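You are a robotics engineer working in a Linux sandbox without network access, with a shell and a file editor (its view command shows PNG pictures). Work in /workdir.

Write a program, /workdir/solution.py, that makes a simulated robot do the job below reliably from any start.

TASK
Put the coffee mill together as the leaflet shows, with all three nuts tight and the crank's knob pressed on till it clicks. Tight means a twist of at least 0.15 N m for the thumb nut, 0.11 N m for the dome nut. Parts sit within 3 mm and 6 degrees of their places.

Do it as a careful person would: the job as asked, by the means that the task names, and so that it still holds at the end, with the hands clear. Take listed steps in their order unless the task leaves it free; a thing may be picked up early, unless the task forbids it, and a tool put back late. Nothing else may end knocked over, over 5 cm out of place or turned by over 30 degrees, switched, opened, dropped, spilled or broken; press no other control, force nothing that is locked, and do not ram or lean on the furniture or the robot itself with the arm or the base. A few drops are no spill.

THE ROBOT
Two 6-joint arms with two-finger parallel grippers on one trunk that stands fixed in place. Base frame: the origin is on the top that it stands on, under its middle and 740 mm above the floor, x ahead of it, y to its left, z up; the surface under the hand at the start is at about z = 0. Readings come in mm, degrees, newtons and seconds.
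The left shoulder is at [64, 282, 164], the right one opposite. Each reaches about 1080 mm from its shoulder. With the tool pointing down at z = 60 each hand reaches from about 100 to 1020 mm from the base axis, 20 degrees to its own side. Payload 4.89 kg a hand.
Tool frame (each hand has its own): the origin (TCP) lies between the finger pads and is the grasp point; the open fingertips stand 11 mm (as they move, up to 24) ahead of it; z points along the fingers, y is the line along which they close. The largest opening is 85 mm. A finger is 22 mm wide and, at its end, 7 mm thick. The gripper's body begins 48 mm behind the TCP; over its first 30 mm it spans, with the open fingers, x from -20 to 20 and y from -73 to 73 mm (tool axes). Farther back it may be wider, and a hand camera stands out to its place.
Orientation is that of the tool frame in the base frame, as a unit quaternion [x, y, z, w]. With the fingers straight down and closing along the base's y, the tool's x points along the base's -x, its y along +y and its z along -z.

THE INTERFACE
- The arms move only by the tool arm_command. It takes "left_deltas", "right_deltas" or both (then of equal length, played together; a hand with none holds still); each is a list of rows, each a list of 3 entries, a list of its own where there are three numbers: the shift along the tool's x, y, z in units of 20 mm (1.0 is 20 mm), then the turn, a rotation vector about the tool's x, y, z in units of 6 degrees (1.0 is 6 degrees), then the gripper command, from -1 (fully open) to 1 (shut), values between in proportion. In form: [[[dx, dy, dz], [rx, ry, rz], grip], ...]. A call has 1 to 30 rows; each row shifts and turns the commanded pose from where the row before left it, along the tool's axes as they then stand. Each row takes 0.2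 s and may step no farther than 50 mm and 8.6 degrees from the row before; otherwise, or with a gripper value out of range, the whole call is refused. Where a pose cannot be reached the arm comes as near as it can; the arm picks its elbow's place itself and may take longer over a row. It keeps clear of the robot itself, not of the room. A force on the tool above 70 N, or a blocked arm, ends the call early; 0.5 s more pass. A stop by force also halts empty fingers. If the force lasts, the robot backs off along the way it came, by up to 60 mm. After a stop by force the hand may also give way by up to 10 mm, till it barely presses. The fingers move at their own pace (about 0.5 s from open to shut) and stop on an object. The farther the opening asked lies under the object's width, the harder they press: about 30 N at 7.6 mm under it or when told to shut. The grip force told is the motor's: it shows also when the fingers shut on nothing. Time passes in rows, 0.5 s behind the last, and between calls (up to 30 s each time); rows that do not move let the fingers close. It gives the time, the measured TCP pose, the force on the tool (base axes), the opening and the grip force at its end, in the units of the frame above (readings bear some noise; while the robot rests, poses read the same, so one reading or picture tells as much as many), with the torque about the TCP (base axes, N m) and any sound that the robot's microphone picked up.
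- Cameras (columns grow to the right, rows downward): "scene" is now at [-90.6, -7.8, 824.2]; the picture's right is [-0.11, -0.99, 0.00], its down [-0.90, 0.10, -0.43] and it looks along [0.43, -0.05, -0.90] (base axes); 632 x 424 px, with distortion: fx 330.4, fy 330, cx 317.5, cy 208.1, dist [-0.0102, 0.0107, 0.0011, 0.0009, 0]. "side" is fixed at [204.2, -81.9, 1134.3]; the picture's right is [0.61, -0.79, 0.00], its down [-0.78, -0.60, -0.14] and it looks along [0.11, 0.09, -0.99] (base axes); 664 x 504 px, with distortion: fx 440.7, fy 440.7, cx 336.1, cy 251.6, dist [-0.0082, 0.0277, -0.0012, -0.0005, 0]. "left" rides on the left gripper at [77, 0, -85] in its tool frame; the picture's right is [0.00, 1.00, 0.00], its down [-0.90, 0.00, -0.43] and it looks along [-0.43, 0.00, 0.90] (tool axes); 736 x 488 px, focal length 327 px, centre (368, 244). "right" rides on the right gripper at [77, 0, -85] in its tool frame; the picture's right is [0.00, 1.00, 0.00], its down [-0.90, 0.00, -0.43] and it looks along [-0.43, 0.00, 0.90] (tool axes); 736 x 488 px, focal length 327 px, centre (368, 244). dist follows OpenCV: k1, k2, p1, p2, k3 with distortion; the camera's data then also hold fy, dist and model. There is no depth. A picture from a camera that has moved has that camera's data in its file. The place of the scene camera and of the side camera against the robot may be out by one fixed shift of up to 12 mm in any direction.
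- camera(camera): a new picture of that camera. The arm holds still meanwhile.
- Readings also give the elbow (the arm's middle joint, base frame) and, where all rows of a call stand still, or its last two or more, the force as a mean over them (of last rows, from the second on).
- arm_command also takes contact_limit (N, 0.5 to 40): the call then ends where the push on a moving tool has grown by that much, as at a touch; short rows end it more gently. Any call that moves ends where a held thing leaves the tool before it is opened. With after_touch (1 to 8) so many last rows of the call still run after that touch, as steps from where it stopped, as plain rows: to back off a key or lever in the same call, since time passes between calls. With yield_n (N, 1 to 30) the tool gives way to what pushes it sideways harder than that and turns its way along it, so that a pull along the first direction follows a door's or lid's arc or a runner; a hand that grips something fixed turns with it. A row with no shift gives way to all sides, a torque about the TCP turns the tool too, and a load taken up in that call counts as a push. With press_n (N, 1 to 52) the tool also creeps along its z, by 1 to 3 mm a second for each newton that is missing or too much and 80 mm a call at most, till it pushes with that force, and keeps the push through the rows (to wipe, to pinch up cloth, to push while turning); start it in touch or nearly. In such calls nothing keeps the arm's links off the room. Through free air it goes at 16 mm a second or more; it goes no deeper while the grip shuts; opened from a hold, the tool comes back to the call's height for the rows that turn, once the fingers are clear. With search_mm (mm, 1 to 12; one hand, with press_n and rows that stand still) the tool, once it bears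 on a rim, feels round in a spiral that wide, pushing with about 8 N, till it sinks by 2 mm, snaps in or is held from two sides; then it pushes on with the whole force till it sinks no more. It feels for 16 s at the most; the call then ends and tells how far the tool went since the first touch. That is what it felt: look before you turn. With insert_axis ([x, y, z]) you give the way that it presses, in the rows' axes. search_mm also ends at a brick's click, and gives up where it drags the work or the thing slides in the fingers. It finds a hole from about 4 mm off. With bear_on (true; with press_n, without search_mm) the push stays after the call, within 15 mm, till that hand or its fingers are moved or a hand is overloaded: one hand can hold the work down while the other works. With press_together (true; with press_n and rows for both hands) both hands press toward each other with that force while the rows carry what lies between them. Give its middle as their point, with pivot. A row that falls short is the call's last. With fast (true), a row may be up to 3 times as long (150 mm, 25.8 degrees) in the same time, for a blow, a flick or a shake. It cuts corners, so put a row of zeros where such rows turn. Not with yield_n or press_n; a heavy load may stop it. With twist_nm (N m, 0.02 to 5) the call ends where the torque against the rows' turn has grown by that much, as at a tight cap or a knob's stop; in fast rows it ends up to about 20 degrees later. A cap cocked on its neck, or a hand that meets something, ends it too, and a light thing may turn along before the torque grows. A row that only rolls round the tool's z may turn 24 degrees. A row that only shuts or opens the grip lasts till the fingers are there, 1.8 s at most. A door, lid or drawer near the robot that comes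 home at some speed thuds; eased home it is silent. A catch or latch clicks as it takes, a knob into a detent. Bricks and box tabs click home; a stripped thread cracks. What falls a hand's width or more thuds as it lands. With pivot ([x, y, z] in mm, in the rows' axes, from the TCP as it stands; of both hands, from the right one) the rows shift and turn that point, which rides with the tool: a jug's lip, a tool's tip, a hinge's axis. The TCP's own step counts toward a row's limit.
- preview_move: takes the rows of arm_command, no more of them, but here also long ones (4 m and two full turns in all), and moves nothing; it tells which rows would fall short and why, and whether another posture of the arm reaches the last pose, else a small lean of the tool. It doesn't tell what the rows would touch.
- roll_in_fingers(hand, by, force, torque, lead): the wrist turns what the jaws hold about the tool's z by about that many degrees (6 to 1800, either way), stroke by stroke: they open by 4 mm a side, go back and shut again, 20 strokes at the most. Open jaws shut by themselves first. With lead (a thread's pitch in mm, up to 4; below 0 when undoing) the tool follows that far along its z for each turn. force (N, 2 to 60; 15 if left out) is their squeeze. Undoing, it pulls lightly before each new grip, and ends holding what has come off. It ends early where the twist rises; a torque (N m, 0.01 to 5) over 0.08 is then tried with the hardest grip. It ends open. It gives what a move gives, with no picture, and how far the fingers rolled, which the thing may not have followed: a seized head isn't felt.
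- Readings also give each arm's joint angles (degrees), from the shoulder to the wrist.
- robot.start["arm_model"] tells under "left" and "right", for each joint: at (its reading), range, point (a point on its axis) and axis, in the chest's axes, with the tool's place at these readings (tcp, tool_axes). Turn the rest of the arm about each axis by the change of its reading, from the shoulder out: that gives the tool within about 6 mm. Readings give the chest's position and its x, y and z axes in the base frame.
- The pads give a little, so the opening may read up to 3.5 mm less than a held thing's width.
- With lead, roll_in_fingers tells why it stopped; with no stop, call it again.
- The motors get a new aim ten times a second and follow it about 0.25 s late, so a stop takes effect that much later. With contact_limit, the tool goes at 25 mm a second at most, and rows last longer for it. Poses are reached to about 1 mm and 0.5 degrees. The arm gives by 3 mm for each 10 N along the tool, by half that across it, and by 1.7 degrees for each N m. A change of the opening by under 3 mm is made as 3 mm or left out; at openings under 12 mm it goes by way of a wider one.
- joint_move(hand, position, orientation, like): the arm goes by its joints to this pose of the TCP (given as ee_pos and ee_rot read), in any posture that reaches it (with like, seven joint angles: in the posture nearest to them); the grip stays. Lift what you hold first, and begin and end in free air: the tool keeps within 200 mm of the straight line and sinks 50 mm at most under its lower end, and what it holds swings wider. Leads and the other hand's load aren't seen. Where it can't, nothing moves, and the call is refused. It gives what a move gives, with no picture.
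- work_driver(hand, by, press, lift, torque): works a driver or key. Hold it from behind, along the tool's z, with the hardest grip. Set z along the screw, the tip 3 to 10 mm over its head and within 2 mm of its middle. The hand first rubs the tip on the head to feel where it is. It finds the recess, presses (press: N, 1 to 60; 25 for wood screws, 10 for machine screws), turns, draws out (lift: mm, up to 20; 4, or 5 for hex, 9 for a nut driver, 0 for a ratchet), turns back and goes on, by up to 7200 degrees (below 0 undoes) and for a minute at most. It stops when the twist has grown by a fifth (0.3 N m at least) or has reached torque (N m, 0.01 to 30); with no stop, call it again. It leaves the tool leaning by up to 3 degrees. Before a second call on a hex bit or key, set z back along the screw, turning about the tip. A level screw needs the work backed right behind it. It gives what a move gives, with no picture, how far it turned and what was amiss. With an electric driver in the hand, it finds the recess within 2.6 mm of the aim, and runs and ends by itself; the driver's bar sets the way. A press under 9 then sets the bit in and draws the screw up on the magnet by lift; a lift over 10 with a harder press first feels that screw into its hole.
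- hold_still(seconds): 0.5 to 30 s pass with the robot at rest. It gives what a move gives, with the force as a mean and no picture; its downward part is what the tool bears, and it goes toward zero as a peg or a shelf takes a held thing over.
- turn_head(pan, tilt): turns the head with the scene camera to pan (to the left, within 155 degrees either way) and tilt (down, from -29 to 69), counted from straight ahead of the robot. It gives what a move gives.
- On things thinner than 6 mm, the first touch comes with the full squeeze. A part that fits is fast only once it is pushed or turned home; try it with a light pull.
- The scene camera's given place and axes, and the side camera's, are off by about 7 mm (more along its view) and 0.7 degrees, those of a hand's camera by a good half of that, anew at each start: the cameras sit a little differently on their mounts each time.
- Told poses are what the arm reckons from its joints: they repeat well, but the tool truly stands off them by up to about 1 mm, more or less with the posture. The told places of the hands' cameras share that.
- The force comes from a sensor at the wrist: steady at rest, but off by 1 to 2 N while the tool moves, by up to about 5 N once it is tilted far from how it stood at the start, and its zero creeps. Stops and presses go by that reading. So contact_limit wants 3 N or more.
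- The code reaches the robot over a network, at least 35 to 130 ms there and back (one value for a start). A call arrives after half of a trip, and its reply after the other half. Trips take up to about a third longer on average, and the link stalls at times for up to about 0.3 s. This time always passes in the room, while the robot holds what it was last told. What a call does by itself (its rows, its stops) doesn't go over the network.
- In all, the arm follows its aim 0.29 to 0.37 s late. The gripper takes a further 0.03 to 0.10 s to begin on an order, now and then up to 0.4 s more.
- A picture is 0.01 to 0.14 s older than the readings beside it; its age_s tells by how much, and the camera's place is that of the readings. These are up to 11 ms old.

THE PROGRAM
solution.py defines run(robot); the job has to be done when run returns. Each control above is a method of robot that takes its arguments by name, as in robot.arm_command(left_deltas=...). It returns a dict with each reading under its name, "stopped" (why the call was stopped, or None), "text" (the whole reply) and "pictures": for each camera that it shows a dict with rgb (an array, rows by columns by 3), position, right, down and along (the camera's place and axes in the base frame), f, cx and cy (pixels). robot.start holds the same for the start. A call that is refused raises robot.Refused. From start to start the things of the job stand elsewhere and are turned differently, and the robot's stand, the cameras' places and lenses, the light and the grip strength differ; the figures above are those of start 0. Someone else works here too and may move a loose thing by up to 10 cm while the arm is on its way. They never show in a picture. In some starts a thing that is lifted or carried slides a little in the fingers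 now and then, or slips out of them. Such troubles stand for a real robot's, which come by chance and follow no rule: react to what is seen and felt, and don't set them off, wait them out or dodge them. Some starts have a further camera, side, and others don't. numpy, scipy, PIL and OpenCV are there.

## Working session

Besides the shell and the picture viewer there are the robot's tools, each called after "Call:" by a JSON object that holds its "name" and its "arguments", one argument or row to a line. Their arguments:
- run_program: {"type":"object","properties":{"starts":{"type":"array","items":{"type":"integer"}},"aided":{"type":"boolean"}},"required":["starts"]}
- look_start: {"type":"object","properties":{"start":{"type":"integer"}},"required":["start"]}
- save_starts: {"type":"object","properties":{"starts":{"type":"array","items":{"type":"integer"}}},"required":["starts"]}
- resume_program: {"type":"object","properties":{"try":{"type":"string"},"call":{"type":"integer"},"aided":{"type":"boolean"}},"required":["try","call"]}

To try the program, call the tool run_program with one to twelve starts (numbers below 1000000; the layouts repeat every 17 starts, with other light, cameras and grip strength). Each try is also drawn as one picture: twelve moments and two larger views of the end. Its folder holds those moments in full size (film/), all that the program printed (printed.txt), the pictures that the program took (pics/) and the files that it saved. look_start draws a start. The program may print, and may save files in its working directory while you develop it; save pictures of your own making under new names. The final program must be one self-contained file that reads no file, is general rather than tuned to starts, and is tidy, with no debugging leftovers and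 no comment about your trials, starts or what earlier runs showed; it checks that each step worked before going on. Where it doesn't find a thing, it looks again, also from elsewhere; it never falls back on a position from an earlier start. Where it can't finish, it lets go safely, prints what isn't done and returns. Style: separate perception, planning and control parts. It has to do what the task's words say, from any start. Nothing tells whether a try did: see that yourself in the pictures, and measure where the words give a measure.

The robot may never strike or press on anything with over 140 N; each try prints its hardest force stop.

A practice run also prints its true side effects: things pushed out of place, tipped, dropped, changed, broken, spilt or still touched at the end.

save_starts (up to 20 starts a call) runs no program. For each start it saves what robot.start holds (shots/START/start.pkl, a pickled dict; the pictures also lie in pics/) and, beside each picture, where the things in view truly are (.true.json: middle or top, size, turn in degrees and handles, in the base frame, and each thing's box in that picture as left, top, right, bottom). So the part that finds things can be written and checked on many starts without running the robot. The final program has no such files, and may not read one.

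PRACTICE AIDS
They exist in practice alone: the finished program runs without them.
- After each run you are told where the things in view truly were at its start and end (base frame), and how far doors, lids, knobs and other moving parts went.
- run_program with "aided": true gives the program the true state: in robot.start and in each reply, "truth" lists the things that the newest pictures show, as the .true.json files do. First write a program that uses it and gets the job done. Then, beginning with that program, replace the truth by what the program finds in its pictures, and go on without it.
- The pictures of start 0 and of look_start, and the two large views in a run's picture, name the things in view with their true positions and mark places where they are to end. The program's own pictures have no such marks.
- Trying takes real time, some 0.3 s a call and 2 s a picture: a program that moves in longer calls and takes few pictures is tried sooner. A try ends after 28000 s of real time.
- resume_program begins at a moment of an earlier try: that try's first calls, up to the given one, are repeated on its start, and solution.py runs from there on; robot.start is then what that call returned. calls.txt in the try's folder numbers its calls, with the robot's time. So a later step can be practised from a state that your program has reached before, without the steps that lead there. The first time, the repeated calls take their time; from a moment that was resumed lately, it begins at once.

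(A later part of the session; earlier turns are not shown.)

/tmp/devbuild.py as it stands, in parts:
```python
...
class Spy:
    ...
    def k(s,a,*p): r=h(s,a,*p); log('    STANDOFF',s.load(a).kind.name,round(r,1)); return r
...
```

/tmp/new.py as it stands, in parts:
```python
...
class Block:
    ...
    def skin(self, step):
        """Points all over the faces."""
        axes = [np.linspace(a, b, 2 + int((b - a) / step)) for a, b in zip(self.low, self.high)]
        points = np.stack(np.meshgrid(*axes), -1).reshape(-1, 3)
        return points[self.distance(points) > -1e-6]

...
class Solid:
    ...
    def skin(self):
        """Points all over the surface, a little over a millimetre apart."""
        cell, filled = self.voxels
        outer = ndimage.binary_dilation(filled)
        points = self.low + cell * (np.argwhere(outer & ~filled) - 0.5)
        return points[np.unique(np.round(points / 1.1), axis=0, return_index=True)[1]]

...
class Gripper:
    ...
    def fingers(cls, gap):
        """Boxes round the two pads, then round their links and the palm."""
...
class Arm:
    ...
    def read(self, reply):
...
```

```bash
cd /workdir && cat src/[0-9]*.py dev/hooks.py dev/exp7.py > /tmp/devbuild.py && (P=0 python3 dev/audit.py only 13 0 1 2 3 4 5 6 7 > /tmp/a0.txt 2>&1 &) ; (P=0 python3 dev/audit.py only 8 9 10 11 12 14 15 16 > /tmp/a1.txt 2>&1 &) ; cat src/65_scout.py src/35_search.py
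```

```text
class Scout(Workshop):
    """Finds the parts on the table, at first and whenever one has gone astray."""
    STATIONS = [(460, -400, 60), (420, -280, 30), (380, 80, -30), (460, -160, 60), (260, -160, 150), (260, -340, 120)]
    CLOSER = [(x, y) for y in range(-440, 441, 220) for x in ((160, 320, 470) if abs(y) < 300 else (300, 470))]
    TABLE = (0, -600), (640, 600)

    def snap(self, arm):
        """A picture in which it is known what the robot's own limbs hide."""
        other, picture = self.other(arm), arm.look()
        picture.limbs = Limbs(np.vstack([Room.MAST, arm.kinematics.links(arm.joints)[:6],
                                         other.kinematics.links(other.joints)]))
        return picture

    def survey(self):
        """Pictures of the whole table from high above, by both hands."""
        pictures = []
        for arm in sorted(self.arms, key=lambda arm: arm.parked):
            for x, y, yaw in self.STATIONS:
                pose = tool_pose((x, arm.kinematics.side * y, 330), arm.kinematics.side * yaw, -25)
                with contextlib.suppress(NoWay):
                    self.travel(arm, pose, None if self.load(arm) else 85)
                    pictures.append(self.snap(arm))
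        return pictures

    def look_over(self, places):
        """A picture of each of these places that a hand can get over, from nearer by."""
        pictures = []
        for place in places:
            options = [(tool_pose((*place, z), yaw, lean) @ shift(back), abs(lean + 25) / 20 + z / 60 + back / 60)
                       for z in (230, 320) for yaw in range(0, 360, 30) for lean, back in ((-25, 0), (0, 0), (0, 120))]
            arm = self.go_to_any(options, 85)
            if arm:
                pictures.append(self.snap(arm))
        return pictures

    def look_round(self, arm, point):
        """Three pictures with the open hand over a point, the wrist turned between them."""
        middle = arm.kinematics.solve(tool_pose(point, 90 * arm.kinematics.side))
        if middle is None:
            raise StepFailed(f"the {arm.hand} arm does not reach {np.round(point)}")
        pictures = []
        for spin in np.array([-70, 0, 70]) * (-1 if arm.joints[5] > 0 else 1):
            self.travel(arm, arm.kinematics.frames(np.r_[middle[:5], spin])[5], 85)
            pictures.append(arm.look())
        return pictures

    def discover(self, kinds, overview):
        """Adds a part of each of these kinds to the things; looks again from nearer by for those not seen."""
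        for again in (False, True):
            overview, missing = Overview(self.look_over(self.CLOSER), *self.TABLE) if again else overview, []
            for kind in kinds:
                pose = overview.find(kind, self.things, kind.usual_rest)
                if pose is None:
                    missing.append(kind)
                else:
                    self.things.append(Thing(kind, pose))
            if not missing:
                return
            kinds = missing
        raise StepFailed("not found: " + ", ".join(kind.name for kind in kinds))

    def explore(self):
        """Finds all parts, and whatever else stands on the table."""
        self.things, self.fixed = [], Room.round_robot(TALL)
        for arm in self.arms:
            arm.move(raised(arm.aim, max(0.0, arm.parking[2, 3] - arm.aim[2, 3])), arm.parking)
        pictures = self.survey()
        for arm in self.arms:
            calibrate_on_fingers([picture for picture in pictures if picture.mount is arm.mount])
        self.discover([CASE], Overview(pictures, *self.TABLE))
        self.fixed = Room.round_robot(obstacle_heights(pictures, self.things, Room.CHART))
        self.calibrate()
        self.discover(KINDS[1:], Overview(pictures, *self.TABLE))
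        self.fixed = Room.round_robot(obstacle_heights(pictures, self.things, Room.CHART))
        self.depth = max(self.depth, *(thing.pose[0, 3] + 75 for thing in self.things))

    def calibrate(self):
        """Learns how each hand's camera sits, from the case seen at three turns of the wrist."""
        case = self.one(CASE)
        for arm in sorted(self.arms, key=lambda arm: arm.parked):
            pictures = self.look_round(arm, (*case.pose[:2, 3], 210))
            calibrate_on_fingers(pictures)
            if not self.spot(case, pictures, 10):
                raise StepFailed("the case is no longer in its place")
            pose = calibrate_on_solid(pictures, CASE.solid, case.pose, [])
            case.local = flat_pose(*pose[:2, 3], yaw_of(pose), pose[2, 3])

    def find_opening(self):
        """Looks at the case from the side, to tell the face with the drawer's opening from the opposite one."""
        case, contrasts = self.one(CASE), {}
        for flip in (0, 180):
            face = case.pose @ turn("z", flip) @ shift(y=-58)
            options = [(face @ turn("z", bearing) @ tool_pose((0, -away, z), 90, lean), abs(bearing) / 20 + z / 50)
                       for bearing in range(-45, 46, 15) for away, z in ((130, 165), (90, 165), (150, 230))
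                       for lean in (0, 15)]
            arm = self.go_to_any(options, 85)
            if arm:
                picture = arm.look()
                self.spot(case, [picture], 6)
                contrasts[flip] = lintel_contrast(picture, case.pose @ turn("z", flip))
        if not contrasts:
            raise StepFailed("no hand can look at the case's front or back")
        case.local = case.local @ turn("z", max((0, 180), key=lambda flip: contrasts.get(flip, 0.33)))

    def find_again(self, thing):
        """Looks for a part round its last place, then all over the table, and takes note of others that have moved."""
        place = np.clip(thing.pose[:2, 3], *self.TABLE)
        searches = [(lambda: self.look_over(place + [(-50, -60), (60, 0), (-50, 60)]), (place - 170, place + 170)),
                    (self.survey, self.TABLE), (lambda: self.look_over(self.CLOSER), self.TABLE)]
        for look, (low, high) in searches:
            overview = Overview(look(), low, high)
            moved = [part for part in self.things if part is not thing and part.holder is None
                     and np.all((low < part.pose[:2, 3]) & (part.pose[:2, 3] < high))
                     and overview.pictures and not self.spot(part, overview.pictures, 6)]
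            for part in [thing] + moved if overview.pictures else ():
                self.locate(part, overview, moved)
            if not thing.astray:
                return self.examine(thing)
        raise StepFailed(f"the {thing.kind.name} is nowhere to be seen")

    def locate(self, thing, overview, doubtful):
        group, before = self.group(thing), thing.pose
        known = [part for part in self.things if part not in group and part.holder not in self.arms
                 and not (part in doubtful and part.kind is not thing.kind)]
        fitted = [(part.kind.solid, inverse(before) @ part.pose) for part in group[1:]]
        pose = overview.find(thing.kind, known, thing.kind.rests_toward(before)[-1], fitted, thing.misses)
        if pose is not None:
            flipped = thing.kind is CASE and abs(wrap(yaw_of(pose) - yaw_of(before))) > 90
            thing.local, thing.astray = pose @ turn("z", 180 * flipped), False


TALL = 280.0


class Overview:
    """Pictures laid over one another on level planes over a rectangle of the table."""
    RIM = 48

    def __init__(self, pictures, low, high):
        self.pictures, self.chart, self.layers = pictures, Chart(2.0, low, high), {}
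        self.wide = Chart(2.0, np.subtract(low, 2 * self.RIM), np.add(high, 2 * self.RIM + 2))

    def layer(self, height):
        """The two channels of the mean edge field at this height."""
        if height not in self.layers:
            masks = [picture.laid(picture.clear, self.wide, height)[..., None] > 0.99 for picture in self.pictures]
            field = sum(edge_field(picture.laid(picture.tones, self.wide, height), 0.06) * mask
                        for picture, mask in zip(self.pictures, masks))
            self.layers[height] = cv2.split(cv2.GaussianBlur(np.float32(field / (sum(masks) + 0.7)), (0, 0), 0.7))
        return self.layers[height]

    def response(self, points, tangents):
        """For each cell, how well the pictures' edges run along these edges if they are put there."""
        total, (rows, columns) = np.zeros(self.chart.shape, np.float32), self.chart.shape
        weights = doubled(unit(tangents[:, :2]) * [1, -1]) / len(points)
        for (i, j), z, pair in zip(np.round(points[:, :2] / 2).astype(int) + self.RIM, points[:, 2], weights):
            for plane, weight in zip(self.layer(5 * round(z / 5)), pair):
                cv2.scaleAdd(plane[i:i + rows, j:j + columns], weight, total, total)
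        return total

    def likely_places(self, kind, rest):
        """Where the part's view from above fits, best first, as a level frame at its middle and its pose."""
        rest = kind.lying(rest)
        points, tangents = kind.solid.edges(apply(inverse(rest), (0, 0, 5000)))
        few = np.random.default_rng(0).permutation(len(points))[:90]
        points, tangents = apply(rest, points[few]), tangents[few] @ rest[:3, :3].T
        step = min(20.0, 230 / np.linalg.norm(points[:, :2], axis=1).max())
        yaws = np.arange(0, kind.period or 360, step) if kind.shows_turn(rest) else np.zeros(1)
        peaks = []
        for sector in np.array_split(yaws, min(len(yaws), 6)):
            responses = np.array([self.response(apply(turn("z", yaw), points), apply(turn("z", yaw), tangents))
                                  for yaw in sector])
            best = responses.max(axis=0)
            tops = (best == cv2.dilate(best, np.ones((11, 11), np.uint8))) & (best > 0.1)
            peaks += zip(-best[tops], *self.chart.places[tops].T, sector[responses[:, tops].argmax(axis=0)])
        return ((flat_pose(*peak[1:]), flat_pose(*peak[1:]) @ rest) for peak in sorted(peaks))

    def find(self, kind, known, likely_rest, fitted=(), misses=()):
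        """The pose of a part of this kind, with the things `fitted` to it, clear of the `known` ones; else None.

        Places far from the known things count less, since the parts of one kit lie together, and so do the
        `misses`, where it was not to be had before.
        """
        others = [(thing.kind.solid, thing.pose) for thing in known]
        taken = np.zeros(self.chart.shape, np.uint8)
        for solid, pose in others:
            cells = np.transpose(self.chart.cells(apply(pose, solid.skin[::7]))[::-1])
            cv2.fillConvexPoly(taken, cv2.convexHull(cells.astype(np.int32)), 1)
        best = (0.0, None)
        for rest in sorted(kind.rests, key=lambda rest: rest is not likely_rest):
            clear = (place for place in self.likely_places(kind, rest)
                     if taken[self.chart.cells(apply(place[1], kind.solid.skin[::50]))].mean() < 0.15)
            alike = (place for place in itertools.islice(clear, 80)
                     if miscolour(kind, place[1], self.pictures, others) < 0.25)
            for count, (frame, pose) in enumerate(alike):
                if count >= (30 if best[0] < (0.6 if rest is likely_rest else 0.4) else 6):
                    break
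                score, pose = self.weigh(kind, frame, pose, fitted, others)
                if score > 0.2 and kind.period == 360 and not fitted:
                    turned = end_for_end(kind, pose, self.pictures, others)
                    score, pose = max((score, pose), self.weigh(kind, turned.frame, turned.pose, (), others),
                                      key=lambda option: option[0])
                if others:
                    middle = np.mean([place[:2, 3] for _, place in others], axis=0)
                    score -= max(0.0, np.linalg.norm(pose[:2, 3] - middle) - 540) / 300
                doubt = sum(np.linalg.norm(pose[:2, 3] - miss) < 20 for miss in misses)
                rank = (score + 0.08 * (rest is likely_rest)) * 0.8 ** doubt
                if score > 0.33 and rank > best[0]:
                    best = (rank, pose)
        return best[1]

    def weigh(self, kind, frame, pose, fitted, others):
        """Fits a part into the pictures near this pose; returns how well edges and colour agree, and the pose."""
        members = [(kind.solid, pose)] + [(solid, pose @ local) for solid, local in fitted]
        turns, reach = kind.shows_turn(pose), max(3, kind.solid.radius // 8)
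        span = np.arange(-reach, reach + 0.1, 1.0)
        match = Match(members, frame, self.pictures, others).scan(span, span, 0, 0, 0, (-6, -2, 2, 6) if turns else 0)
        match.refine((2, 2, 0.1, 0, 0, 2 * turns)).rate()
        fit = (match.share > 0.5) * min(match.support, match.merit)
        return fit - miscolour(kind, match.pose, self.pictures, others), match.pose


def end_for_end(kind, pose, pictures, others):
    """The best match for a part that lies about here, but the other way round."""
    frame, span = flat_pose(*apply(pose, kind.solid.middle)[:2], tool_yaw(pose)), np.arange(-24, 24.1, 1.2)
    match = Match([(kind.solid, frame @ turn("z", 180) @ inverse(frame) @ pose)], frame, pictures, others)
    return match.scan(span, span, 0, 0, 0, 0).refine((2, 2, 0.1, 0, 0, 2)).rate()


def likeliest_lie(kind, pose, pictures, others, trust=0.0):
    """Tries all ways in which a part can lie near `pose`; returns the match that explains most of the close-ups.

    A match that is tilted like that pose gets `trust` added to its support.
    """
    def explained(match):
        return (match.support - 0.25 + trust * (abs(match.pose[2, 2] - pose[2, 2]) < 0.1)) * match.extent

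    matches, place, span = [], apply(pose, kind.solid.middle)[:2], np.arange(-10, 10.1, 1.0)
    for rest in map(kind.lying, kind.rests):
        turns = kind.shows_turn(rest)
        for yaw in np.arange(0, kind.period or 360, 15) if turns else [0]:
            frame = flat_pose(*place, tool_yaw(pose) + yaw)
            match = Match([(kind.solid, frame @ rest)], frame, pictures, others)
            matches.append(match.scan(span, span, 0, 0, 0, 0).refine((2, 2, 0.1, 0, 0, 5 * turns)).rate())
    return max(matches, key=explained)


def miscolour(kind, pose, pictures, others):
    """How little the colour at this pose, taken against the table round it, is that of the kind: 0 to about 1."""
    skin = apply(pose, kind.solid.skin[::len(kind.solid.skin) // 100])
    middle, angles = skin.mean(axis=0), np.linspace(0, 2 * np.pi, 40)
    radius = np.linalg.norm((skin - middle)[:, :2], axis=1).max() + 14
    ring = middle * [1, 1, 0] + radius * np.c_[np.cos(angles), np.sin(angles), 0 * angles]
    points, body = np.vstack([0.85 * skin + 0.15 * middle, ring]), np.arange(len(skin) + len(ring)) < len(skin)
    differences = []
    for picture in pictures:
        pixels, eye = picture.pixels(points), picture.pose[:3, 3]
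        seen = sample(picture.clear, pixels[None])[0] > 0.99
        seen[seen] = ~hidden(points[seen], eye, others)
        seen[seen & ~body] = ~hidden(points[seen & ~body], eye, [(kind.solid, pose)])
        if seen[body].mean() > 0.5 and seen[~body].mean() > 0.2:
            tones = sample(picture.tones, pixels[None])[0]
            differences.append(np.median(tones[seen & body], axis=0) - np.median(tones[seen & ~body], axis=0))
    if not differences:
        return 1.0
    red, green, blue = np.median(differences, axis=0)
    misses = np.abs(np.subtract((green, red - green, blue - green), kind.tint)) / (0.3, 0.08, 0.07)
    return 0.12 * np.linalg.norm(np.maximum(misses / (1.6 if kind.shiny else 1.0) - 0.7, 0))


def bare_share(pictures, things, chart):
    """For each cell the share of its views that show the table's own colour, and how many views it has."""
    middle = Chart(8.0, (100, -450), (450, 450))
    chromas = [np.log(rgb[..., ::2] / rgb[..., 1:2]) for rgb in
               (cv2.GaussianBlur(picture.rgb.astype(np.float32), (0, 0), 1.2) + 3 for picture in pictures)]
    samples = [p.laid(chroma, middle, 0)[p.laid(p.clear, middle, 0) > 0.99] for p, chroma in zip(pictures, chromas)]
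    bare, counted, views = np.zeros((3, *chart.shape), np.float32)
    for picture, chroma in zip(pictures, chromas):
        table = np.median(np.vstack([part for p, part in zip(pictures, samples) if p.mount is picture.mount]), axis=0)
        uncovered = picture.clear.copy()
        for thing in things:
            pixels = np.clip(picture.pixels(apply(thing.pose, thing.kind.solid.skin[::7])), -3000, 3000)
            cv2.fillConvexPoly(uncovered, cv2.convexHull(pixels.astype(np.int32)), 0)
        valid = picture.laid(cv2.erode(uncovered, np.ones((11, 11), np.uint8)), chart, 0) > 0.99
        alike, glaring = np.abs(chroma - table) < (0.11, 0.14), picture.rgb[..., 0] > 245
        bare += valid * picture.laid(np.float32(alike[..., 1] & (alike[..., 0] | glaring)), chart, 0)
        counted += valid
        views += picture.laid(picture.clear, chart, 0) > 0.99
    return np.where(counted > 0, bare / np.maximum(counted, 1), 1.0), views


def obstacle_heights(pictures, things, chart):
    """How high, cell by cell, whatever is not one of the `things` may reach.

    Broad things ahead are taken for leaflets, whose fronts lean back; the rest to be low near the parts, else tall.
    """
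    def square(size):
        return np.ones((int(size / chart.cell) | 1,) * 2, np.uint8)

    share, views = bare_share(pictures, things, chart)
    x, y = np.moveaxis(chart.places, -1, 0)
    covered = cv2.morphologyEx(np.uint8((share < 0.4) | (views == 0) & (x > 250)), cv2.MORPH_OPEN, square(12))
    cores = cv2.morphologyEx(cv2.morphologyEx(covered, cv2.MORPH_CLOSE, square(20)), cv2.MORPH_OPEN, square(90))
    broad = (cores | covered & cv2.dilate(cores, square(60))) & (x > 250)
    front = ndimage.minimum_filter1d(np.where(broad, x, np.inf).min(axis=0), len(square(60)))
    leaflets = np.clip(4 + 2.7 * (x - front), 0, TALL) * (broad.cumsum(axis=0) > 0)
    sides = [thing.pose[1, 3] for thing in things]
    near_parts = (y > min(sides) - 150) & (y < max(sides) + 150)
    return np.maximum(leaflets, cv2.dilate(covered * (broad == 0), square(9)) * np.where(near_parts, 55, TALL))


def lintel_contrast(picture, case_pose):
    """How much the colour changes across the line where the top of the case's opening should be."""
    across, heights = np.meshgrid(np.arange(-40, 41, 2.0), np.arange(49, 63.1, 1.0))
    pixels = picture.pixels(apply(case_pose, np.dstack([across, np.full(across.shape, -58.0), heights])))
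    tones = sample(picture.tones, pixels)
    return float(np.median(np.linalg.norm(tones[5:] - tones[:-5], axis=2), axis=1).max())
```

```bash
cd /workdir && cat src/10_solids.py src/30_vision.py
```

```text
class Block:
    """A box between two corners."""

    def __init__(self, low, high):
        self.low, self.high = np.array(low, float), np.array(high, float)

    def distance(self, points):
        gaps = np.maximum(self.low - points, points - self.high)
        return np.linalg.norm(np.maximum(gaps, 0), axis=-1) + np.minimum(gaps.max(axis=-1), 0)

    def crossing(self, points, eye):
        """How far from each point its line of sight to `eye` enters the box and leaves it."""
        with np.errstate(divide="ignore", invalid="ignore"):
            bounds = np.array([self.low - points, self.high - points]) / unit(eye - points)
        leave = np.minimum(bounds.max(axis=0).min(axis=1), np.linalg.norm(eye - points, axis=1))
        return np.maximum(bounds.min(axis=0).max(axis=1), 0), leave

    def hides(self, points, eye):
        enter, leave = self.crossing(points, eye)
        return leave > enter

    def skin(self, step):
        """Points all over the faces."""
        axes = [np.linspace(a, b, 2 + int((b - a) / step)) for a, b in zip(self.low, self.high)]
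        points = np.stack(np.meshgrid(*axes), -1).reshape(-1, 3)
        return points[self.distance(points) > -1e-6]

    def creases(self, spacing):
        for axis in range(3):
            length = self.high[axis] - self.low[axis]
            count = max(1, int(length / spacing))
            others = [k for k in range(3) if k != axis]
            for corner in itertools.product(*[(self.low[k], self.high[k]) for k in others]):
                points = np.empty((count, 3))
                points[:, others] = corner
                points[:, axis] = self.low[axis] + (np.arange(count) + 0.5) * length / count
                yield points, np.tile(np.eye(3)[axis], (count, 1))

    def flanks(self, eye, spacing):
        return []


class Turned:
    """A body of revolution about its own z axis, from (height, radius) pairs, bottom first."""

    def __init__(self, profile, x=0.0, y=0.0, pose=None, smooth=()):
        self.z, self.r = np.array(profile, float).T
        self.pose = shift(x, y) if pose is None else pose
        self.back = inverse(self.pose)
        self.smooth = smooth
        self.slope = np.arctan2(-np.diff(self.r), np.diff(self.z))
        corners = apply(self.pose, list(itertools.product(*[(-self.r.max(), self.r.max())] * 2, self.z[[0, -1]])))
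        self.low, self.high = corners.min(axis=0), corners.max(axis=0)

    def distance(self, points):
        local = apply(self.back, points)
        z, r = local[..., 2], np.hypot(local[..., 0], local[..., 1])
        nearest = np.full(z.shape, np.inf)
        heights, radii = np.r_[self.z[0], self.z, self.z[-1]], np.r_[0, self.r, 0]
        for z0, r0, dz, dr in zip(heights, radii, np.diff(heights), np.diff(radii)):
            along = np.clip(((z - z0) * dz + (r - r0) * dr) / max(dz * dz + dr * dr, 1e-9), 0, 1)
            nearest = np.minimum(nearest, np.hypot(z - z0 - along * dz, r - r0 - along * dr))
        return np.where(r < np.interp(z, self.z, self.r, left=-1, right=-1), -nearest, nearest)

    def placed(self, z, r, angle, rise, spread, spin):
        c, s = np.cos(angle), np.sin(angle)
        points = np.stack(np.broadcast_arrays(r * c, r * s, z), -1)
        tangents = np.stack(np.broadcast_arrays(spread * c - spin * s, spread * s + spin * c, rise + 0 * z), -1)
        return apply(self.pose, points), unit(tangents) @ self.pose[:3, :3].T

    def creases(self, spacing):
        for k, (z, r) in enumerate(zip(self.z, self.r)):
            if k not in self.smooth and r > 0:
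                angles = np.linspace(0, 2 * np.pi, max(10, int(2 * np.pi * r / spacing)), endpoint=False)
                yield self.placed(z, r, angles, 0.0, 0.0, 1.0)

    def flanks(self, eye, spacing):
        """The outline that the curved faces have as seen from `eye`."""
        eye = apply(self.back, eye)
        reach, bearing = max(np.hypot(eye[0], eye[1]), 1e-6), np.arctan2(eye[1], eye[0])

        def grazing(z, r, slope):
            return (r - (eye[2] - z) * np.tan(slope)) / reach

        for k, slope in enumerate(self.slope):
            dz, dr = self.z[k + 1] - self.z[k], self.r[k + 1] - self.r[k]
            cosine = grazing(self.z[k], self.r[k], slope) if dz > 0.01 else 2.0
            if abs(cosine) < 1:
                count = max(1, int(np.hypot(dz, dr) / spacing))
                share = (np.arange(count) + 0.5) / count
                for angle in (bearing - np.arccos(cosine), bearing + np.arccos(cosine)):
                    yield self.placed(self.z[k] + share * dz, self.r[k] + share * dr, angle, dz, dr, 0.0)
        for k in self.smooth:
            angles = np.linspace(0, 2 * np.pi, max(10, int(2 * np.pi * self.r[k] / spacing)), endpoint=False)
            facing = np.cos(angles - bearing)
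            below, above = (facing > grazing(self.z[k], self.r[k], slope) for slope in self.slope[k - 1:k + 1])
            yield self.placed(self.z[k], self.r[k], angles[below != above], 0.0, 0.0, 1.0)


class Solid:
    """Bodies, less cuts, plus inserts; gives distances to it and the edges that a camera sees of it."""

    def __init__(self, bodies, cuts=(), inserts=(), spacing=2.5):
        self.bodies, self.cuts, self.inserts, self.spacing = list(bodies), list(cuts), list(inserts), spacing
        self.low = np.min([b.low for b in self.bodies + self.inserts], axis=0)
        self.high = np.max([b.high for b in self.bodies + self.inserts], axis=0)
        self.box = Block(self.low, self.high)
        self.middle, self.radius = (self.low + self.high) / 2, np.linalg.norm(self.high - self.low) / 2
        self.creases = self.on_surface(
            [c for b in self.bodies + self.cuts + self.inserts for c in b.creases(spacing)])

    def distance(self, points):
        result = np.min([b.distance(points) for b in self.bodies], axis=0)
        for cut in self.cuts:
            result = np.maximum(result, -cut.distance(points))
        for insert in self.inserts:
            result = np.minimum(result, insert.distance(points))
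        return result

    def on_surface(self, samples):
        points, tangents = (np.vstack([s[k] for s in samples] + [np.zeros((0, 3))]) for k in (0, 1))
        keep = np.abs(self.distance(points)) < 0.02
        return points[keep], tangents[keep]

    def voxels(self):
        """Cell size and, for each cell of the bounding box, whether it lies in the material."""
        cell = max(0.4, self.radius / 130)
        axes = [np.arange(a + cell / 2, b, cell, dtype=np.float32) for a, b in zip(self.low, self.high)]
        filled = [self.distance(np.stack(np.meshgrid([x], *axes[1:], indexing="ij"), -1))[0] < -0.9 * cell
                  for x in axes[0]]
        return cell, np.pad(filled, 1)

    def skin(self):
        """Points all over the surface, a little over a millimetre apart."""
        cell, filled = self.voxels
        outer = ndimage.binary_dilation(filled)
        points = self.low + cell * (np.argwhere(outer & ~filled) - 0.5)
        return points[np.unique(np.round(points / 1.1), axis=0, return_index=True)[1]]

    def hides(self, points, eye):
        """Which of the points lie behind this solid, as seen from `eye`."""
        rays = unit(eye - points)
        enter, leave = self.box.crossing(points, eye)
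        behind = leave > enter
        if behind.any():
            cell, filled = self.voxels
            way = enter[behind, None] + (leave - enter)[behind, None] * np.linspace(0, 1, 60) ** 1.5
            index = ((points[behind, None] + way[..., None] * rays[behind, None] - self.low) / cell + 1).astype(int)
            behind[behind] = filled[tuple(np.clip(index, 0, np.array(filled.shape) - 1).T)].any(axis=0)
        return behind

    def edges(self, eye):
        """Points on the edges that are seen from `eye`, and the edges' directions there."""
        flanks = self.on_surface([f for b in self.bodies + self.inserts for f in b.flanks(eye, self.spacing)])
        points, tangents = (np.vstack(pair) for pair in zip(self.creases, flanks))
        seen = ~self.hides(points, eye)
        return points[seen], tangents[seen]


def beads(capsules, count=5):
    """Points along capsules (rows of two ends and a radius), and their radii."""
    return np.linspace(capsules[:, :3], capsules[:, 3:6], count).reshape(-1, 3), np.tile(capsules[:, 6], count)


class Limbs:
    """Capsules that stand between a camera and the table."""

    def __init__(self, capsules):
        self.centres, self.radii = beads(capsules, 12)

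    def hides(self, points, eye):
        offsets = self.centres - eye
        along = unit(points - eye) @ offsets.T
        return ((along > 0) & ((offsets ** 2).sum(axis=1) - along ** 2 < (self.radii + 10) ** 2)).any(axis=-1)


class Chart:
    """A grid of cells over a rectangle of the table."""

    def __init__(self, cell, low, high):
        self.cell, self.corner = cell, np.array(low, float)
        self.shape = tuple(((high - self.corner) / cell).astype(int))

    def cells(self, points):
        index = ((points[..., :2] - self.corner) / self.cell + 0.5).astype(int)
        return np.clip(index[..., 0], 0, self.shape[0] - 1), np.clip(index[..., 1], 0, self.shape[1] - 1)

    def places(self):
        return self.corner + self.cell * np.moveaxis(np.indices(self.shape, np.float32), 0, -1)


# =============================================================================
# Perception
# =============================================================================


def sample(image, pixels):
    """Bilinear look-up at an array (rows, columns, 2) of pixel places; zero outside the image."""
    pixels = np.asarray(pixels, np.float32)
    return cv2.remap(image, pixels[..., 0], pixels[..., 1], cv2.INTER_LINEAR)


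def edge_field(tones, floor):
    """Two channels: cosine and sine of twice the edge normal's angle, fading out where contrast is under `floor`."""
    across, down = (cv2.Sobel(tones, -1, *order, ksize=3) / 8 for order in ((1, 0), (0, 1)))
    xx, yy, xy = (across ** 2).sum(-1), (down ** 2).sum(-1), (across * down).sum(-1)
    return np.dstack([xx - yy, 2 * xy]) / (xx + yy + floor ** 2)[..., None]


def doubled(normals):
    return np.stack([normals[..., 0] ** 2 - normals[..., 1] ** 2, 2 * normals[..., 0] * normals[..., 1]], -1)


class Mount:
    """How far a hand camera sits off its told place: a shift and a turn in its own axes."""
    SPREAD = np.array([4.0, 4.0, 5.0, 0.3, 0.3, 0.3])

    def __init__(self):
        self.error = np.zeros(6)


class Picture:
    """A hand camera's picture, with where the hand stood; `limbs` are the parts of the robot that it may show."""

    def __init__(self, data, mount, gap, limbs=None):
        self.rgb, self.mount, self.gap, self.limbs = np.asarray(data["rgb"], np.uint8), mount, gap, limbs
        self.focal, self.centre = data["f"], np.array([data["cx"], data["cy"]]) - 0.5
        told = shift(*data["position"])
        told[:3, :3] = Rotation.from_matrix(np.transpose([data["right"], data["down"], data["along"]])).as_matrix()
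        self.tool = told @ inverse(Gripper.CAMERA)
        self.size = np.array(self.rgb.shape[1::-1])
        self.fingers = [Block(block.low - 0.6, block.high + 0.6) for block in Gripper.fingers(gap)]

    @property
    def pose(self):
        return self.tool @ Gripper.CAMERA @ twist(self.mount.error)

    def tones(self):
        """Smoothed logarithmic colours, so that an edge counts alike in light and in shade."""
        return np.log(cv2.GaussianBlur(self.rgb.astype(np.float32), (0, 0), 0.8) + 30)

    def field(self):
        return edge_field(self.tones, 0.022)

    def clear(self):
        """1 where the picture is not covered by the robot."""
        mask = np.ones(self.rgb.shape[:2], np.uint8)
        if self.limbs:
            coarse = np.moveaxis(np.mgrid[2:self.size[0]:4, 2:self.size[1]:4], 0, -1).transpose(1, 0, 2)
            rays = np.dstack([coarse - self.centre, np.full(coarse.shape[:2], self.focal)])
            mask -= cv2.resize(self.limbs.hides(apply(self.pose, rays), self.pose[:3, 3]).astype(np.uint8), self.size)
        to_camera = inverse(Gripper.CAMERA @ twist(self.mount.error))
        for block in self.fingers:
            corners = self.project(apply(to_camera, list(itertools.product(*zip(block.low, block.high)))))
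            cv2.fillConvexPoly(mask, cv2.convexHull(np.round(corners).astype(np.int32)), 0)
        mask[[0, -1]], mask[:, [0, -1]] = 0, 0
        return cv2.erode(mask, np.ones((7, 7), np.uint8)).astype(np.float32)

    def project(self, points):
        """Pixels of points given in the camera's frame."""
        return points[..., :2] / np.maximum(points[..., 2:], 1.0) * self.focal + self.centre

    def pixels(self, points):
        return self.project(apply(inverse(self.pose), points))

    def laid(self, image, chart, height):
        """An image of this picture's size, as it falls on a level plane over the chart."""
        plane = inverse(self.pose)[:3] @ shift(*chart.corner, height) @ np.diag([chart.cell] * 3 + [1])[:, [1, 0, 3]]
        lens = np.array([[self.focal, 0, self.centre[0]], [0, self.focal, self.centre[1]], [0, 0, 1]])
        flags = cv2.INTER_LINEAR | cv2.WARP_INVERSE_MAP
        return cv2.warpPerspective(image, lens @ plane, chart.shape[::-1], flags=flags)

    def normals(self, points, tangents):
        along = unit(self.project(points + 0.2 * tangents) - self.project(points))
        return np.stack([-along[..., 1], along[..., 0]], -1)

    def nearest_edges(self, pixels, normals, reach):
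        """For each pixel, the offset along its normal to the likeliest edge, and that edge's weight."""
        offsets = np.arange(-reach - 1, reach + 1.01, 0.5)
        line = pixels[:, None] + offsets[:, None] * normals[:, None]
        profile = sum(sample(self.tones, line + k * normals[:, None, ::-1] * [1, -1]) for k in (-1.2, 0, 1.2)) / 3
        slope = np.linalg.norm(profile[:, 2:] - profile[:, :-2], axis=2)
        peaks = (slope[:, 1:-1] >= slope[:, 2:]) & (slope[:, 1:-1] >= slope[:, :-2])
        merit = peaks * np.sqrt(slope[:, 1:-1]) * np.exp(-(offsets[2:-2] / reach) ** 2)
        rows, best = np.arange(len(pixels)), merit.argmax(axis=1)
        before, top, after = (slope[rows, best + k] for k in range(3))
        fine = np.clip(0.5 * (before - after) / np.minimum(before - 2 * top + after, -1e-6), -1, 1)
        inside = np.all((line[:, [0, -1]] > 2) & (line[:, [0, -1]] < self.size - 3), axis=(1, 2))
        return offsets[best + 2] + 0.5 * fine, inside * (merit.max(axis=1) > 0) * top ** 2 / (top ** 2 + 0.04 ** 2)


def hidden(points, eye, others):
    """Which of the points lie behind one of the `others`, given as (solid, pose) pairs, as seen from `eye`."""
    behind = np.zeros(len(points), bool)
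    for solid, pose in others:
        if not behind.all():
            back = inverse(pose)
            behind[~behind] = solid.hides(apply(back, points[~behind]), apply(back, eye))
    return behind


class Sighting:
    """The edges of a solid that a picture should show, less those behind the fingers or behind `others`."""

    def __init__(self, picture, solid, pose, others=(), fingers=True):
        self.picture = picture
        camera = picture.pose
        points, tangents = solid.edges(apply(inverse(pose), camera[:3, 3]))
        world = apply(pose, points)
        ahead = apply(inverse(camera), world)
        seen = (ahead[:, 2] > 30) & np.all(np.abs(picture.project(ahead) - picture.centre) < picture.size / 2 - 4, 1)
        limbs = [(picture.limbs, np.eye(4))] if picture.limbs else []
        hand = [(block, picture.tool) for block in picture.fingers] * fingers
        seen[seen] = ~hidden(world[seen], camera[:3, 3], hand + limbs + list(others))
        self.points, self.tangents, self.share = points[seen], tangents[seen], seen.mean() if len(seen) else 0.0

    def lay(self, in_camera):
        """Pixels and normals of the edges, for the solid's pose in the camera's frame."""
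        points = apply(in_camera, self.points)
        return self.picture.project(points), self.picture.normals(points, self.tangents @ in_camera[:3, :3].T)

    def directions(self, in_camera):
        """The edge field that the picture has along the solid's edges, and the one that it should have."""
        pixels, normals = self.lay(in_camera)
        return np.array([sample(self.picture.field, pixels[None])[0], doubled(normals)])


class Imprint:
    """The edges of a solid just where a picture shows them, so that small moves can be told in later pictures."""

    def __init__(self, picture, solid, pose):
        sighting, in_camera = Sighting(picture, solid, pose), inverse(picture.pose) @ pose
        self.samples = sighting.points, sighting.tangents
        if len(sighting.points):
            pixels, normals = sighting.lay(in_camera)
            offsets, weights = picture.nearest_edges(pixels, normals, 2)
            depths = apply(in_camera, sighting.points)[:, 2]
            points = sighting.points + (offsets * depths / picture.focal)[:, None] * normals @ in_camera[:2, :3]
            self.samples = points[weights > 0.35], sighting.tangents[weights > 0.35]

    def edges(self, eye):
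        return self.samples


def adjust(terms, values, spread, reaches, centre=0.0):
    """Fits `values` so that model edges lie on picture edges.

    Each term is a sighting and a function from the values to the solid's pose in that camera's frame.
    `spread` is how far each value is expected to lie from `centre`; `reaches` are search widths in pixels.
    """
    values, firmness = np.array(values, float), 1 / np.asarray(spread, float) ** 2
    terms = [term for term in terms if len(term[0].points)]
    for reach in reaches if terms else ():
        slopes, misses, weights = [], [], []
        for sighting, place in terms:
            pixels, normals = sighting.lay(place(values))
            miss, weight = sighting.picture.nearest_edges(pixels, normals, reach)
            moved = [sighting.picture.project(apply(place(values + step), sighting.points))
                     for step in 0.01 * np.eye(len(values))]
            slopes.append(((np.array(moved) - pixels) * normals).sum(-1).T / 0.01)
            misses.append(miss)
            weights.append(weight)
        slopes, misses, weights = np.vstack(slopes), np.concatenate(misses), np.concatenate(weights)
        step = np.zeros(len(values))
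        for tolerance in (0.6, 0.4, 0.3, 0.2, 0.2):
            trust = 2 * weights / (1 + ((slopes @ step - misses) / (tolerance * reach)) ** 2)
            step = np.linalg.solve(slopes.T @ (trust[:, None] * slopes) + np.diag(firmness),
                                   slopes.T @ (trust * misses) - firmness * (values - centre))
        values += step
    return values


class Match:
    """Fits solids that keep their places to one another into pictures.

    `members` are (solid, pose) pairs; they move with `frame`, along and about whose axes each `spread` counts.
    """

    def __init__(self, members, frame, pictures, others=()):
        self.members = [(solid, inverse(frame) @ pose) for solid, pose in members]
        self.start, self.values, self.pictures, self.others = frame, np.zeros(6), pictures, list(others)

    @property
    def frame(self):
        return self.start @ twist(self.values)

    @property
    def pose(self):
        """Where the first member now is."""
        return self.frame @ self.members[0][1]

    def terms(self):
        placed = [(solid, self.frame @ local) for solid, local in self.members]
        terms = [(Sighting(picture, *placed[k], self.others + placed[:k] + placed[k + 1:]),
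                  lambda v, front=inverse(picture.pose) @ self.start, local=local: front @ twist(v) @ local)
                 for picture in self.pictures for k, (_, local) in enumerate(self.members)]
        return [term for term in terms if len(term[0].points)]

    def scan(self, *ranges, blur=1.5):
        """Jumps to the best of all combinations of the six ranges of values."""
        steps = np.array(list(itertools.product(*[np.atleast_1d(values) for values in ranges])), float)
        shifts, turns = steps[:, :3], steps[:, 3:]
        scores = np.zeros(len(steps))
        for sighting, place in self.terms():
            picture, few = sighting.picture, slice(None, None, 1 + len(sighting.points) // 200)
            field, front = cv2.GaussianBlur(picture.field, (0, 0), blur), inverse(picture.pose) @ self.start
            for spin in np.unique(turns, axis=0):
                rows, in_camera = np.all(turns == spin, axis=1), place(self.values + np.r_[0, 0, 0, spin])
                points = apply(in_camera, sighting.points[few]) + (shifts[rows] @ front[:3, :3].T)[:, None]
                weights = doubled(sighting.lay(in_camera)[1][few]) * (few.step or 1)
                scores[rows] += (sample(field, picture.project(points)) * weights).sum(axis=(1, 2))
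        best = steps[np.argmax(scores - 1e-6 * np.abs(steps).sum(axis=1))]
        self.start, self.values = self.start @ twist(self.values + best), np.zeros(6)
        return self

    def refine(self, spread, reaches=(4, 3, 2, 1.5)):
        for stage in (reaches[:2], reaches[2:]):
            self.values = adjust(self.terms(), self.values, np.maximum(spread, 1e-3), stage)
        return self

    def rate(self):
        """Sets how well the pictures bear the fit out, from near 0 by chance to 1, and how much they show of it.

        `support` counts all edges alike; `merit` leaves out what a straight edge or shadow would give as well.
        """
        terms = self.terms()
        views = [sighting.directions(place(self.values)) for sighting, place in terms]
        varying = [view - view.mean(axis=1, keepdims=True) for view in views]
        self.support, self.merit = (sum((seen * due).sum() for seen, due in pairs)
                                    / max(sum((due * due).sum() for _, due in pairs), 1) for pairs in (views, varying))
        self.share = max([sighting.share for sighting, _ in terms], default=0.0)
        self.extent = sum(view.shape[1] for view in views)
        return self


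def square_angle(shaft_pose, pictures, others):
    """How far the square on the shaft is turned about the shaft's axis."""
    angles, span = np.arange(-45, 45, 3.0), np.arange(-1.5, 1.6, 0.3)
    supports = np.zeros(len(angles))
    for picture in pictures:
        matches = [Match([(SQUARE, shaft_pose @ turn("z", angle))], shaft_pose, [picture], others) for angle in angles]
        supports += [match.scan(span, span, 0, 0, 0, 0, blur=0.5).rate().support for match in matches]
    return angles[np.argmax(ndimage.gaussian_filter1d(supports, 1.5, mode="wrap"))]


def pad_terms(pictures):
    return [(Sighting(picture, Pads(picture.gap), picture.tool, fingers=False),
             lambda v: inverse(Gripper.CAMERA @ twist(v[:6]))) for picture in pictures]


def calibrate_on_fingers(pictures):
    """Sets the mount of the camera that took these pictures, all with the hand wide open."""
    first = pictures[0]
    field = cv2.GaussianBlur(np.mean([edge_field(p.tones, 0.05) for p in pictures], axis=0), (0, 0), 1.2)
    points, tangents = (part[::3] for part in Pads(first.gap).samples)
    back = inverse(Gripper.CAMERA)
    points, tangents = apply(back, points), tangents @ back[:3, :3].T
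    weights = doubled(first.normals(points, tangents))
    across = np.array(list(itertools.product(np.arange(-13, 13.1, 0.6), repeat=2)))
    best = (-np.inf, None)
    for depth in np.arange(-15, 15.1, 1.5):
        shifts = np.c_[across, np.full(len(across), depth)]
        scores = (sample(field, first.project(points - shifts[:, None])) * weights).sum(-1).mean(-1)
        best = max(best, (scores.max(), tuple(shifts[scores.argmax()])))
    first.mount.error = adjust(pad_terms(pictures), np.r_[best[1], 0, 0, 0], Mount.SPREAD / len(pictures) ** 0.5,
                               (4, 3, 2, 1.5, 1.5))
    for picture in pictures:
        picture.__dict__.pop("clear", None)


def calibrate_on_solid(pictures, solid, pose, others):
    """Improves the camera's mount from pictures of a solid taken at several turns of the wrist; returns its pose."""
    mount = pictures[0].mount
    values = np.r_[mount.error, np.zeros(6)]
    for reaches in ((5, 3), (2, 1.5, 1.5)):
        terms = [(Sighting(picture, solid, pose @ twist(values[6:]), others),
                  lambda v, told=picture.tool @ Gripper.CAMERA: inverse(told @ twist(v[:6])) @ pose @ twist(v[6:]))
                 for picture in pictures]
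        values = adjust(terms + pad_terms(pictures), values, np.r_[Mount.SPREAD, 5, 5, 2, 0.1, 0.1, 3], reaches)
        mount.error = values[:6]
    return pose @ twist(values[6:])
```

```bash
cd /workdir && sleep 570; cat /tmp/a0.txt /tmp/a1.txt; grep -h "TAKE crank" /tmp/mc/13/log.txt
```

```text
13 13 ok retries 0 99 {'wrist': 30, 'upper': 115, 'hand-housing': 40, 'load-own': 76, 'load-other': 118, 'load-mast': 89}
0 0 ok retries 0 89 {'wrist': 16, 'upper': 45, 'hand-housing': 40, 'load-own': 43, 'load-other': 70, 'load-mast': 44}
1 1 ok retries 0 85 {'wrist': 31, 'upper': 140, 'hand-housing': 62, 'load-own': 102, 'load-other': 83, 'load-mast': 53}
2 2 ok retries 0 75 {'wrist': 35, 'upper': 143, 'hand-housing': 70, 'load-own': 82, 'load-other': 113, 'load-mast': 71}
3 3 ok retries 0 77 {'wrist': 56, 'upper': 174, 'hand-housing': 46, 'load-own': 87, 'load-other': 107, 'load-mast': 6}
4 4 ok retries 0 82 {'wrist': 29, 'upper': 15, 'hand-housing': 55, 'load-own': 89, 'load-other': 75, 'load-mast': 106}
8 8 ok retries 0 116 {'wrist': 23, 'upper': 103, 'hand-housing': 45, 'load-own': 44, 'load-other': 84, 'load-mast': 74}
9 9 ok retries 0 85 {'wrist': 20, 'upper': 169, 'hand-housing': 40, 'load-own': 71, 'load-other': 117, 'load-mast': 109}
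10 10 ok retries 0 84 {'wrist': 75, 'upper': 71, 'hand-housing': 70, 'load-own': 68, 'load-other': 64, 'load-mast': 26}
11 11 ok retries 0 90 {'wrist': 50, 'upper': 178, 'hand-housing': 41, 'load-own': 94, 'load-other': 69, 'load-mast': 51}
12 12 ok retries 0 80 {'wrist': 22, 'upper': 176, 'hand-housing': 62, 'load-own': 133, 'load-other': 80, 'load-mast': 104}
14 14 ok retries 0 72 {'wrist': 35, 'upper': 135, 'hand-housing': 42, 'load-own': 104, 'load-other': 71, 'load-mast': 30}
[199 455s] TAKE crank left cost 7.1 lean 45 touch 13.0 yaw -69>15 from (144 235 0) to (350 184 0) cpu 64
[208 474s] TAKE crank left cost 1.9 lean 0 touch 7.0 yaw -120>180 from (350 184 0) to (300 -40 158) cpu 66
```

```bash
cd /workdir && cat > /tmp/chk.py <<'EOF'
for f in ('/tmp/old.py','/tmp/new.py'):
    G={}; exec(open(f).read(),G); np=G['np']; print(f); k=G['CRANK']; Gr=G['Gripper']; ap=G['apply']
    seen=set()
    for g in k.grasps:
        if g.width==8:
            lean=round(np.degrees(np.arccos(np.clip(-g.tool[2,2],-1,1))))
            if lean>56: continue
            pts=np.vstack([ap(g.tool,p.skin(0.7)) for p in Gr.fingers(9)[:2]])
            over=np.hypot(pts[:,0]-85,pts[:,1])<10
            key=(lean,round(float(g.cost),2),round(float(g.touch),1),round(float(pts[over,2].min()),1),round(float(pts[:,2].min()),1))
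            if key not in seen: seen.add(key); print('  lean,cost,touch,lowest over boss, lowest',key)
EOF
python3 /tmp/chk.py
```

```text
/tmp/old.py
  lean,cost,touch,lowest over boss, lowest (0, 2.61, 13.0, 11.5, 11.5)
  lean,cost,touch,lowest over boss, lowest (12, 3.01, 13.0, 9.6, 9.2)
  lean,cost,touch,lowest over boss, lowest (12, 3.06, 13.0, 7.0, 6.8)
  lean,cost,touch,lowest over boss, lowest (12, 3.18, 10.8, 11.7, 11.2)
  lean,cost,touch,lowest over boss, lowest (24, 3.41, 13.0, 7.6, 7.0)
  lean,cost,touch,lowest over boss, lowest (24, 3.46, 13.0, 5.0, 4.7)
  lean,cost,touch,lowest over boss, lowest (24, 3.58, 10.8, 10.0, 8.8)
  lean,cost,touch,lowest over boss, lowest (24, 3.66, 13.0, 9.1, 9.1)
  lean,cost,touch,lowest over boss, lowest (34, 3.75, 13.0, 5.7, 5.3)
  lean,cost,touch,lowest over boss, lowest (34, 3.8, 13.0, 3.3, 3.3)
  lean,cost,touch,lowest over boss, lowest (34, 3.94, 10.4, 8.2, 7.0)
  lean,cost,touch,lowest over boss, lowest (34, 4.0, 13.0, 8.1, 8.1)
  lean,cost,touch,lowest over boss, lowest (34, 4.05, 13.0, 6.1, 6.1)
  lean,cost,touch,lowest over boss, lowest (45, 4.14, 12.6, 3.7, 3.7)
  lean,cost,touch,lowest over boss, lowest (34, 4.18, 8.2, 10.6, 8.7)
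  lean,cost,touch,lowest over boss, lowest (45, 4.19, 12.6, 1.9, 1.9)
  lean,cost,touch,lowest over boss, lowest (45, 4.38, 9.5, 5.6, 5.1)
  lean,cost,touch,lowest over boss, lowest (45, 4.41, 13.0, 5.5, 5.5)
  lean,cost,touch,lowest over boss, lowest (45, 4.51, 13.0, 9.4, 9.4)
  lean,cost,touch,lowest over boss, lowest (45, 4.59, 10.0, 8.7, 8.7)
  lean,cost,touch,lowest over boss, lowest (56, 4.6, 10.8, 2.4, 2.4)
  lean,cost,touch,lowest over boss, lowest (56, 4.65, 10.8, 1.0, 1.0)
  lean,cost,touch,lowest over boss, lowest (56, 4.73, 13.0, 6.5, 6.5)
  lean,cost,touch,lowest over boss, lowest (56, 4.81, 13.0, 4.3, 4.3)
  lean,cost,touch,lowest over boss, lowest (56, 4.88, 13.0, 9.0, 9.0)
  lean,cost,touch,lowest over boss, lowest (56, 5.14, 9.5, 10.1, 10.1)
/tmp/new.py
  lean,cost,touch,lowest over boss, lowest (0, 2.61, 13.0, 11.5, 11.5)
  lean,cost,touch,lowest over boss, lowest (12, 3.01, 13.0, 9.6, 9.2)
  lean,cost,touch,lowest over boss, lowest (12, 3.18, 10.8, 11.7, 11.2)
  lean,cost,touch,lowest over boss, lowest (24, 3.41, 13.0, 7.6, 7.0)
  lean,cost,touch,lowest over boss, lowest (24, 3.58, 10.8, 10.0, 8.8)
  lean,cost,touch,lowest over boss, lowest (24, 3.66, 13.0, 9.1, 9.1)
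  lean,cost,touch,lowest over boss, lowest (34, 3.94, 10.4, 8.2, 7.0)
  lean,cost,touch,lowest over boss, lowest (34, 4.0, 13.0, 8.1, 8.1)
  lean,cost,touch,lowest over boss, lowest (34, 4.15, 13.0, 9.8, 9.8)
  lean,cost,touch,lowest over boss, lowest (34, 4.18, 8.2, 10.6, 8.7)
  lean,cost,touch,lowest over boss, lowest (45, 4.38, 9.5, 5.6, 5.1)
  lean,cost,touch,lowest over boss, lowest (45, 4.51, 13.0, 9.4, 9.4)
  lean,cost,touch,lowest over boss, lowest (45, 4.59, 10.0, 8.7, 8.7)
  lean,cost,touch,lowest over boss, lowest (56, 4.88, 13.0, 9.0, 9.0)
  lean,cost,touch,lowest over boss, lowest (56, 4.99, 7.4, 3.5, 3.5)
  lean,cost,touch,lowest over boss, lowest (56, 4.99, 9.5, 7.6, 7.6)
  lean,cost,touch,lowest over boss, lowest (56, 5.14, 9.5, 10.1, 10.1)
  lean,cost,touch,lowest over boss, lowest (56, 5.51, 6.1, 8.8, 8.8)
```

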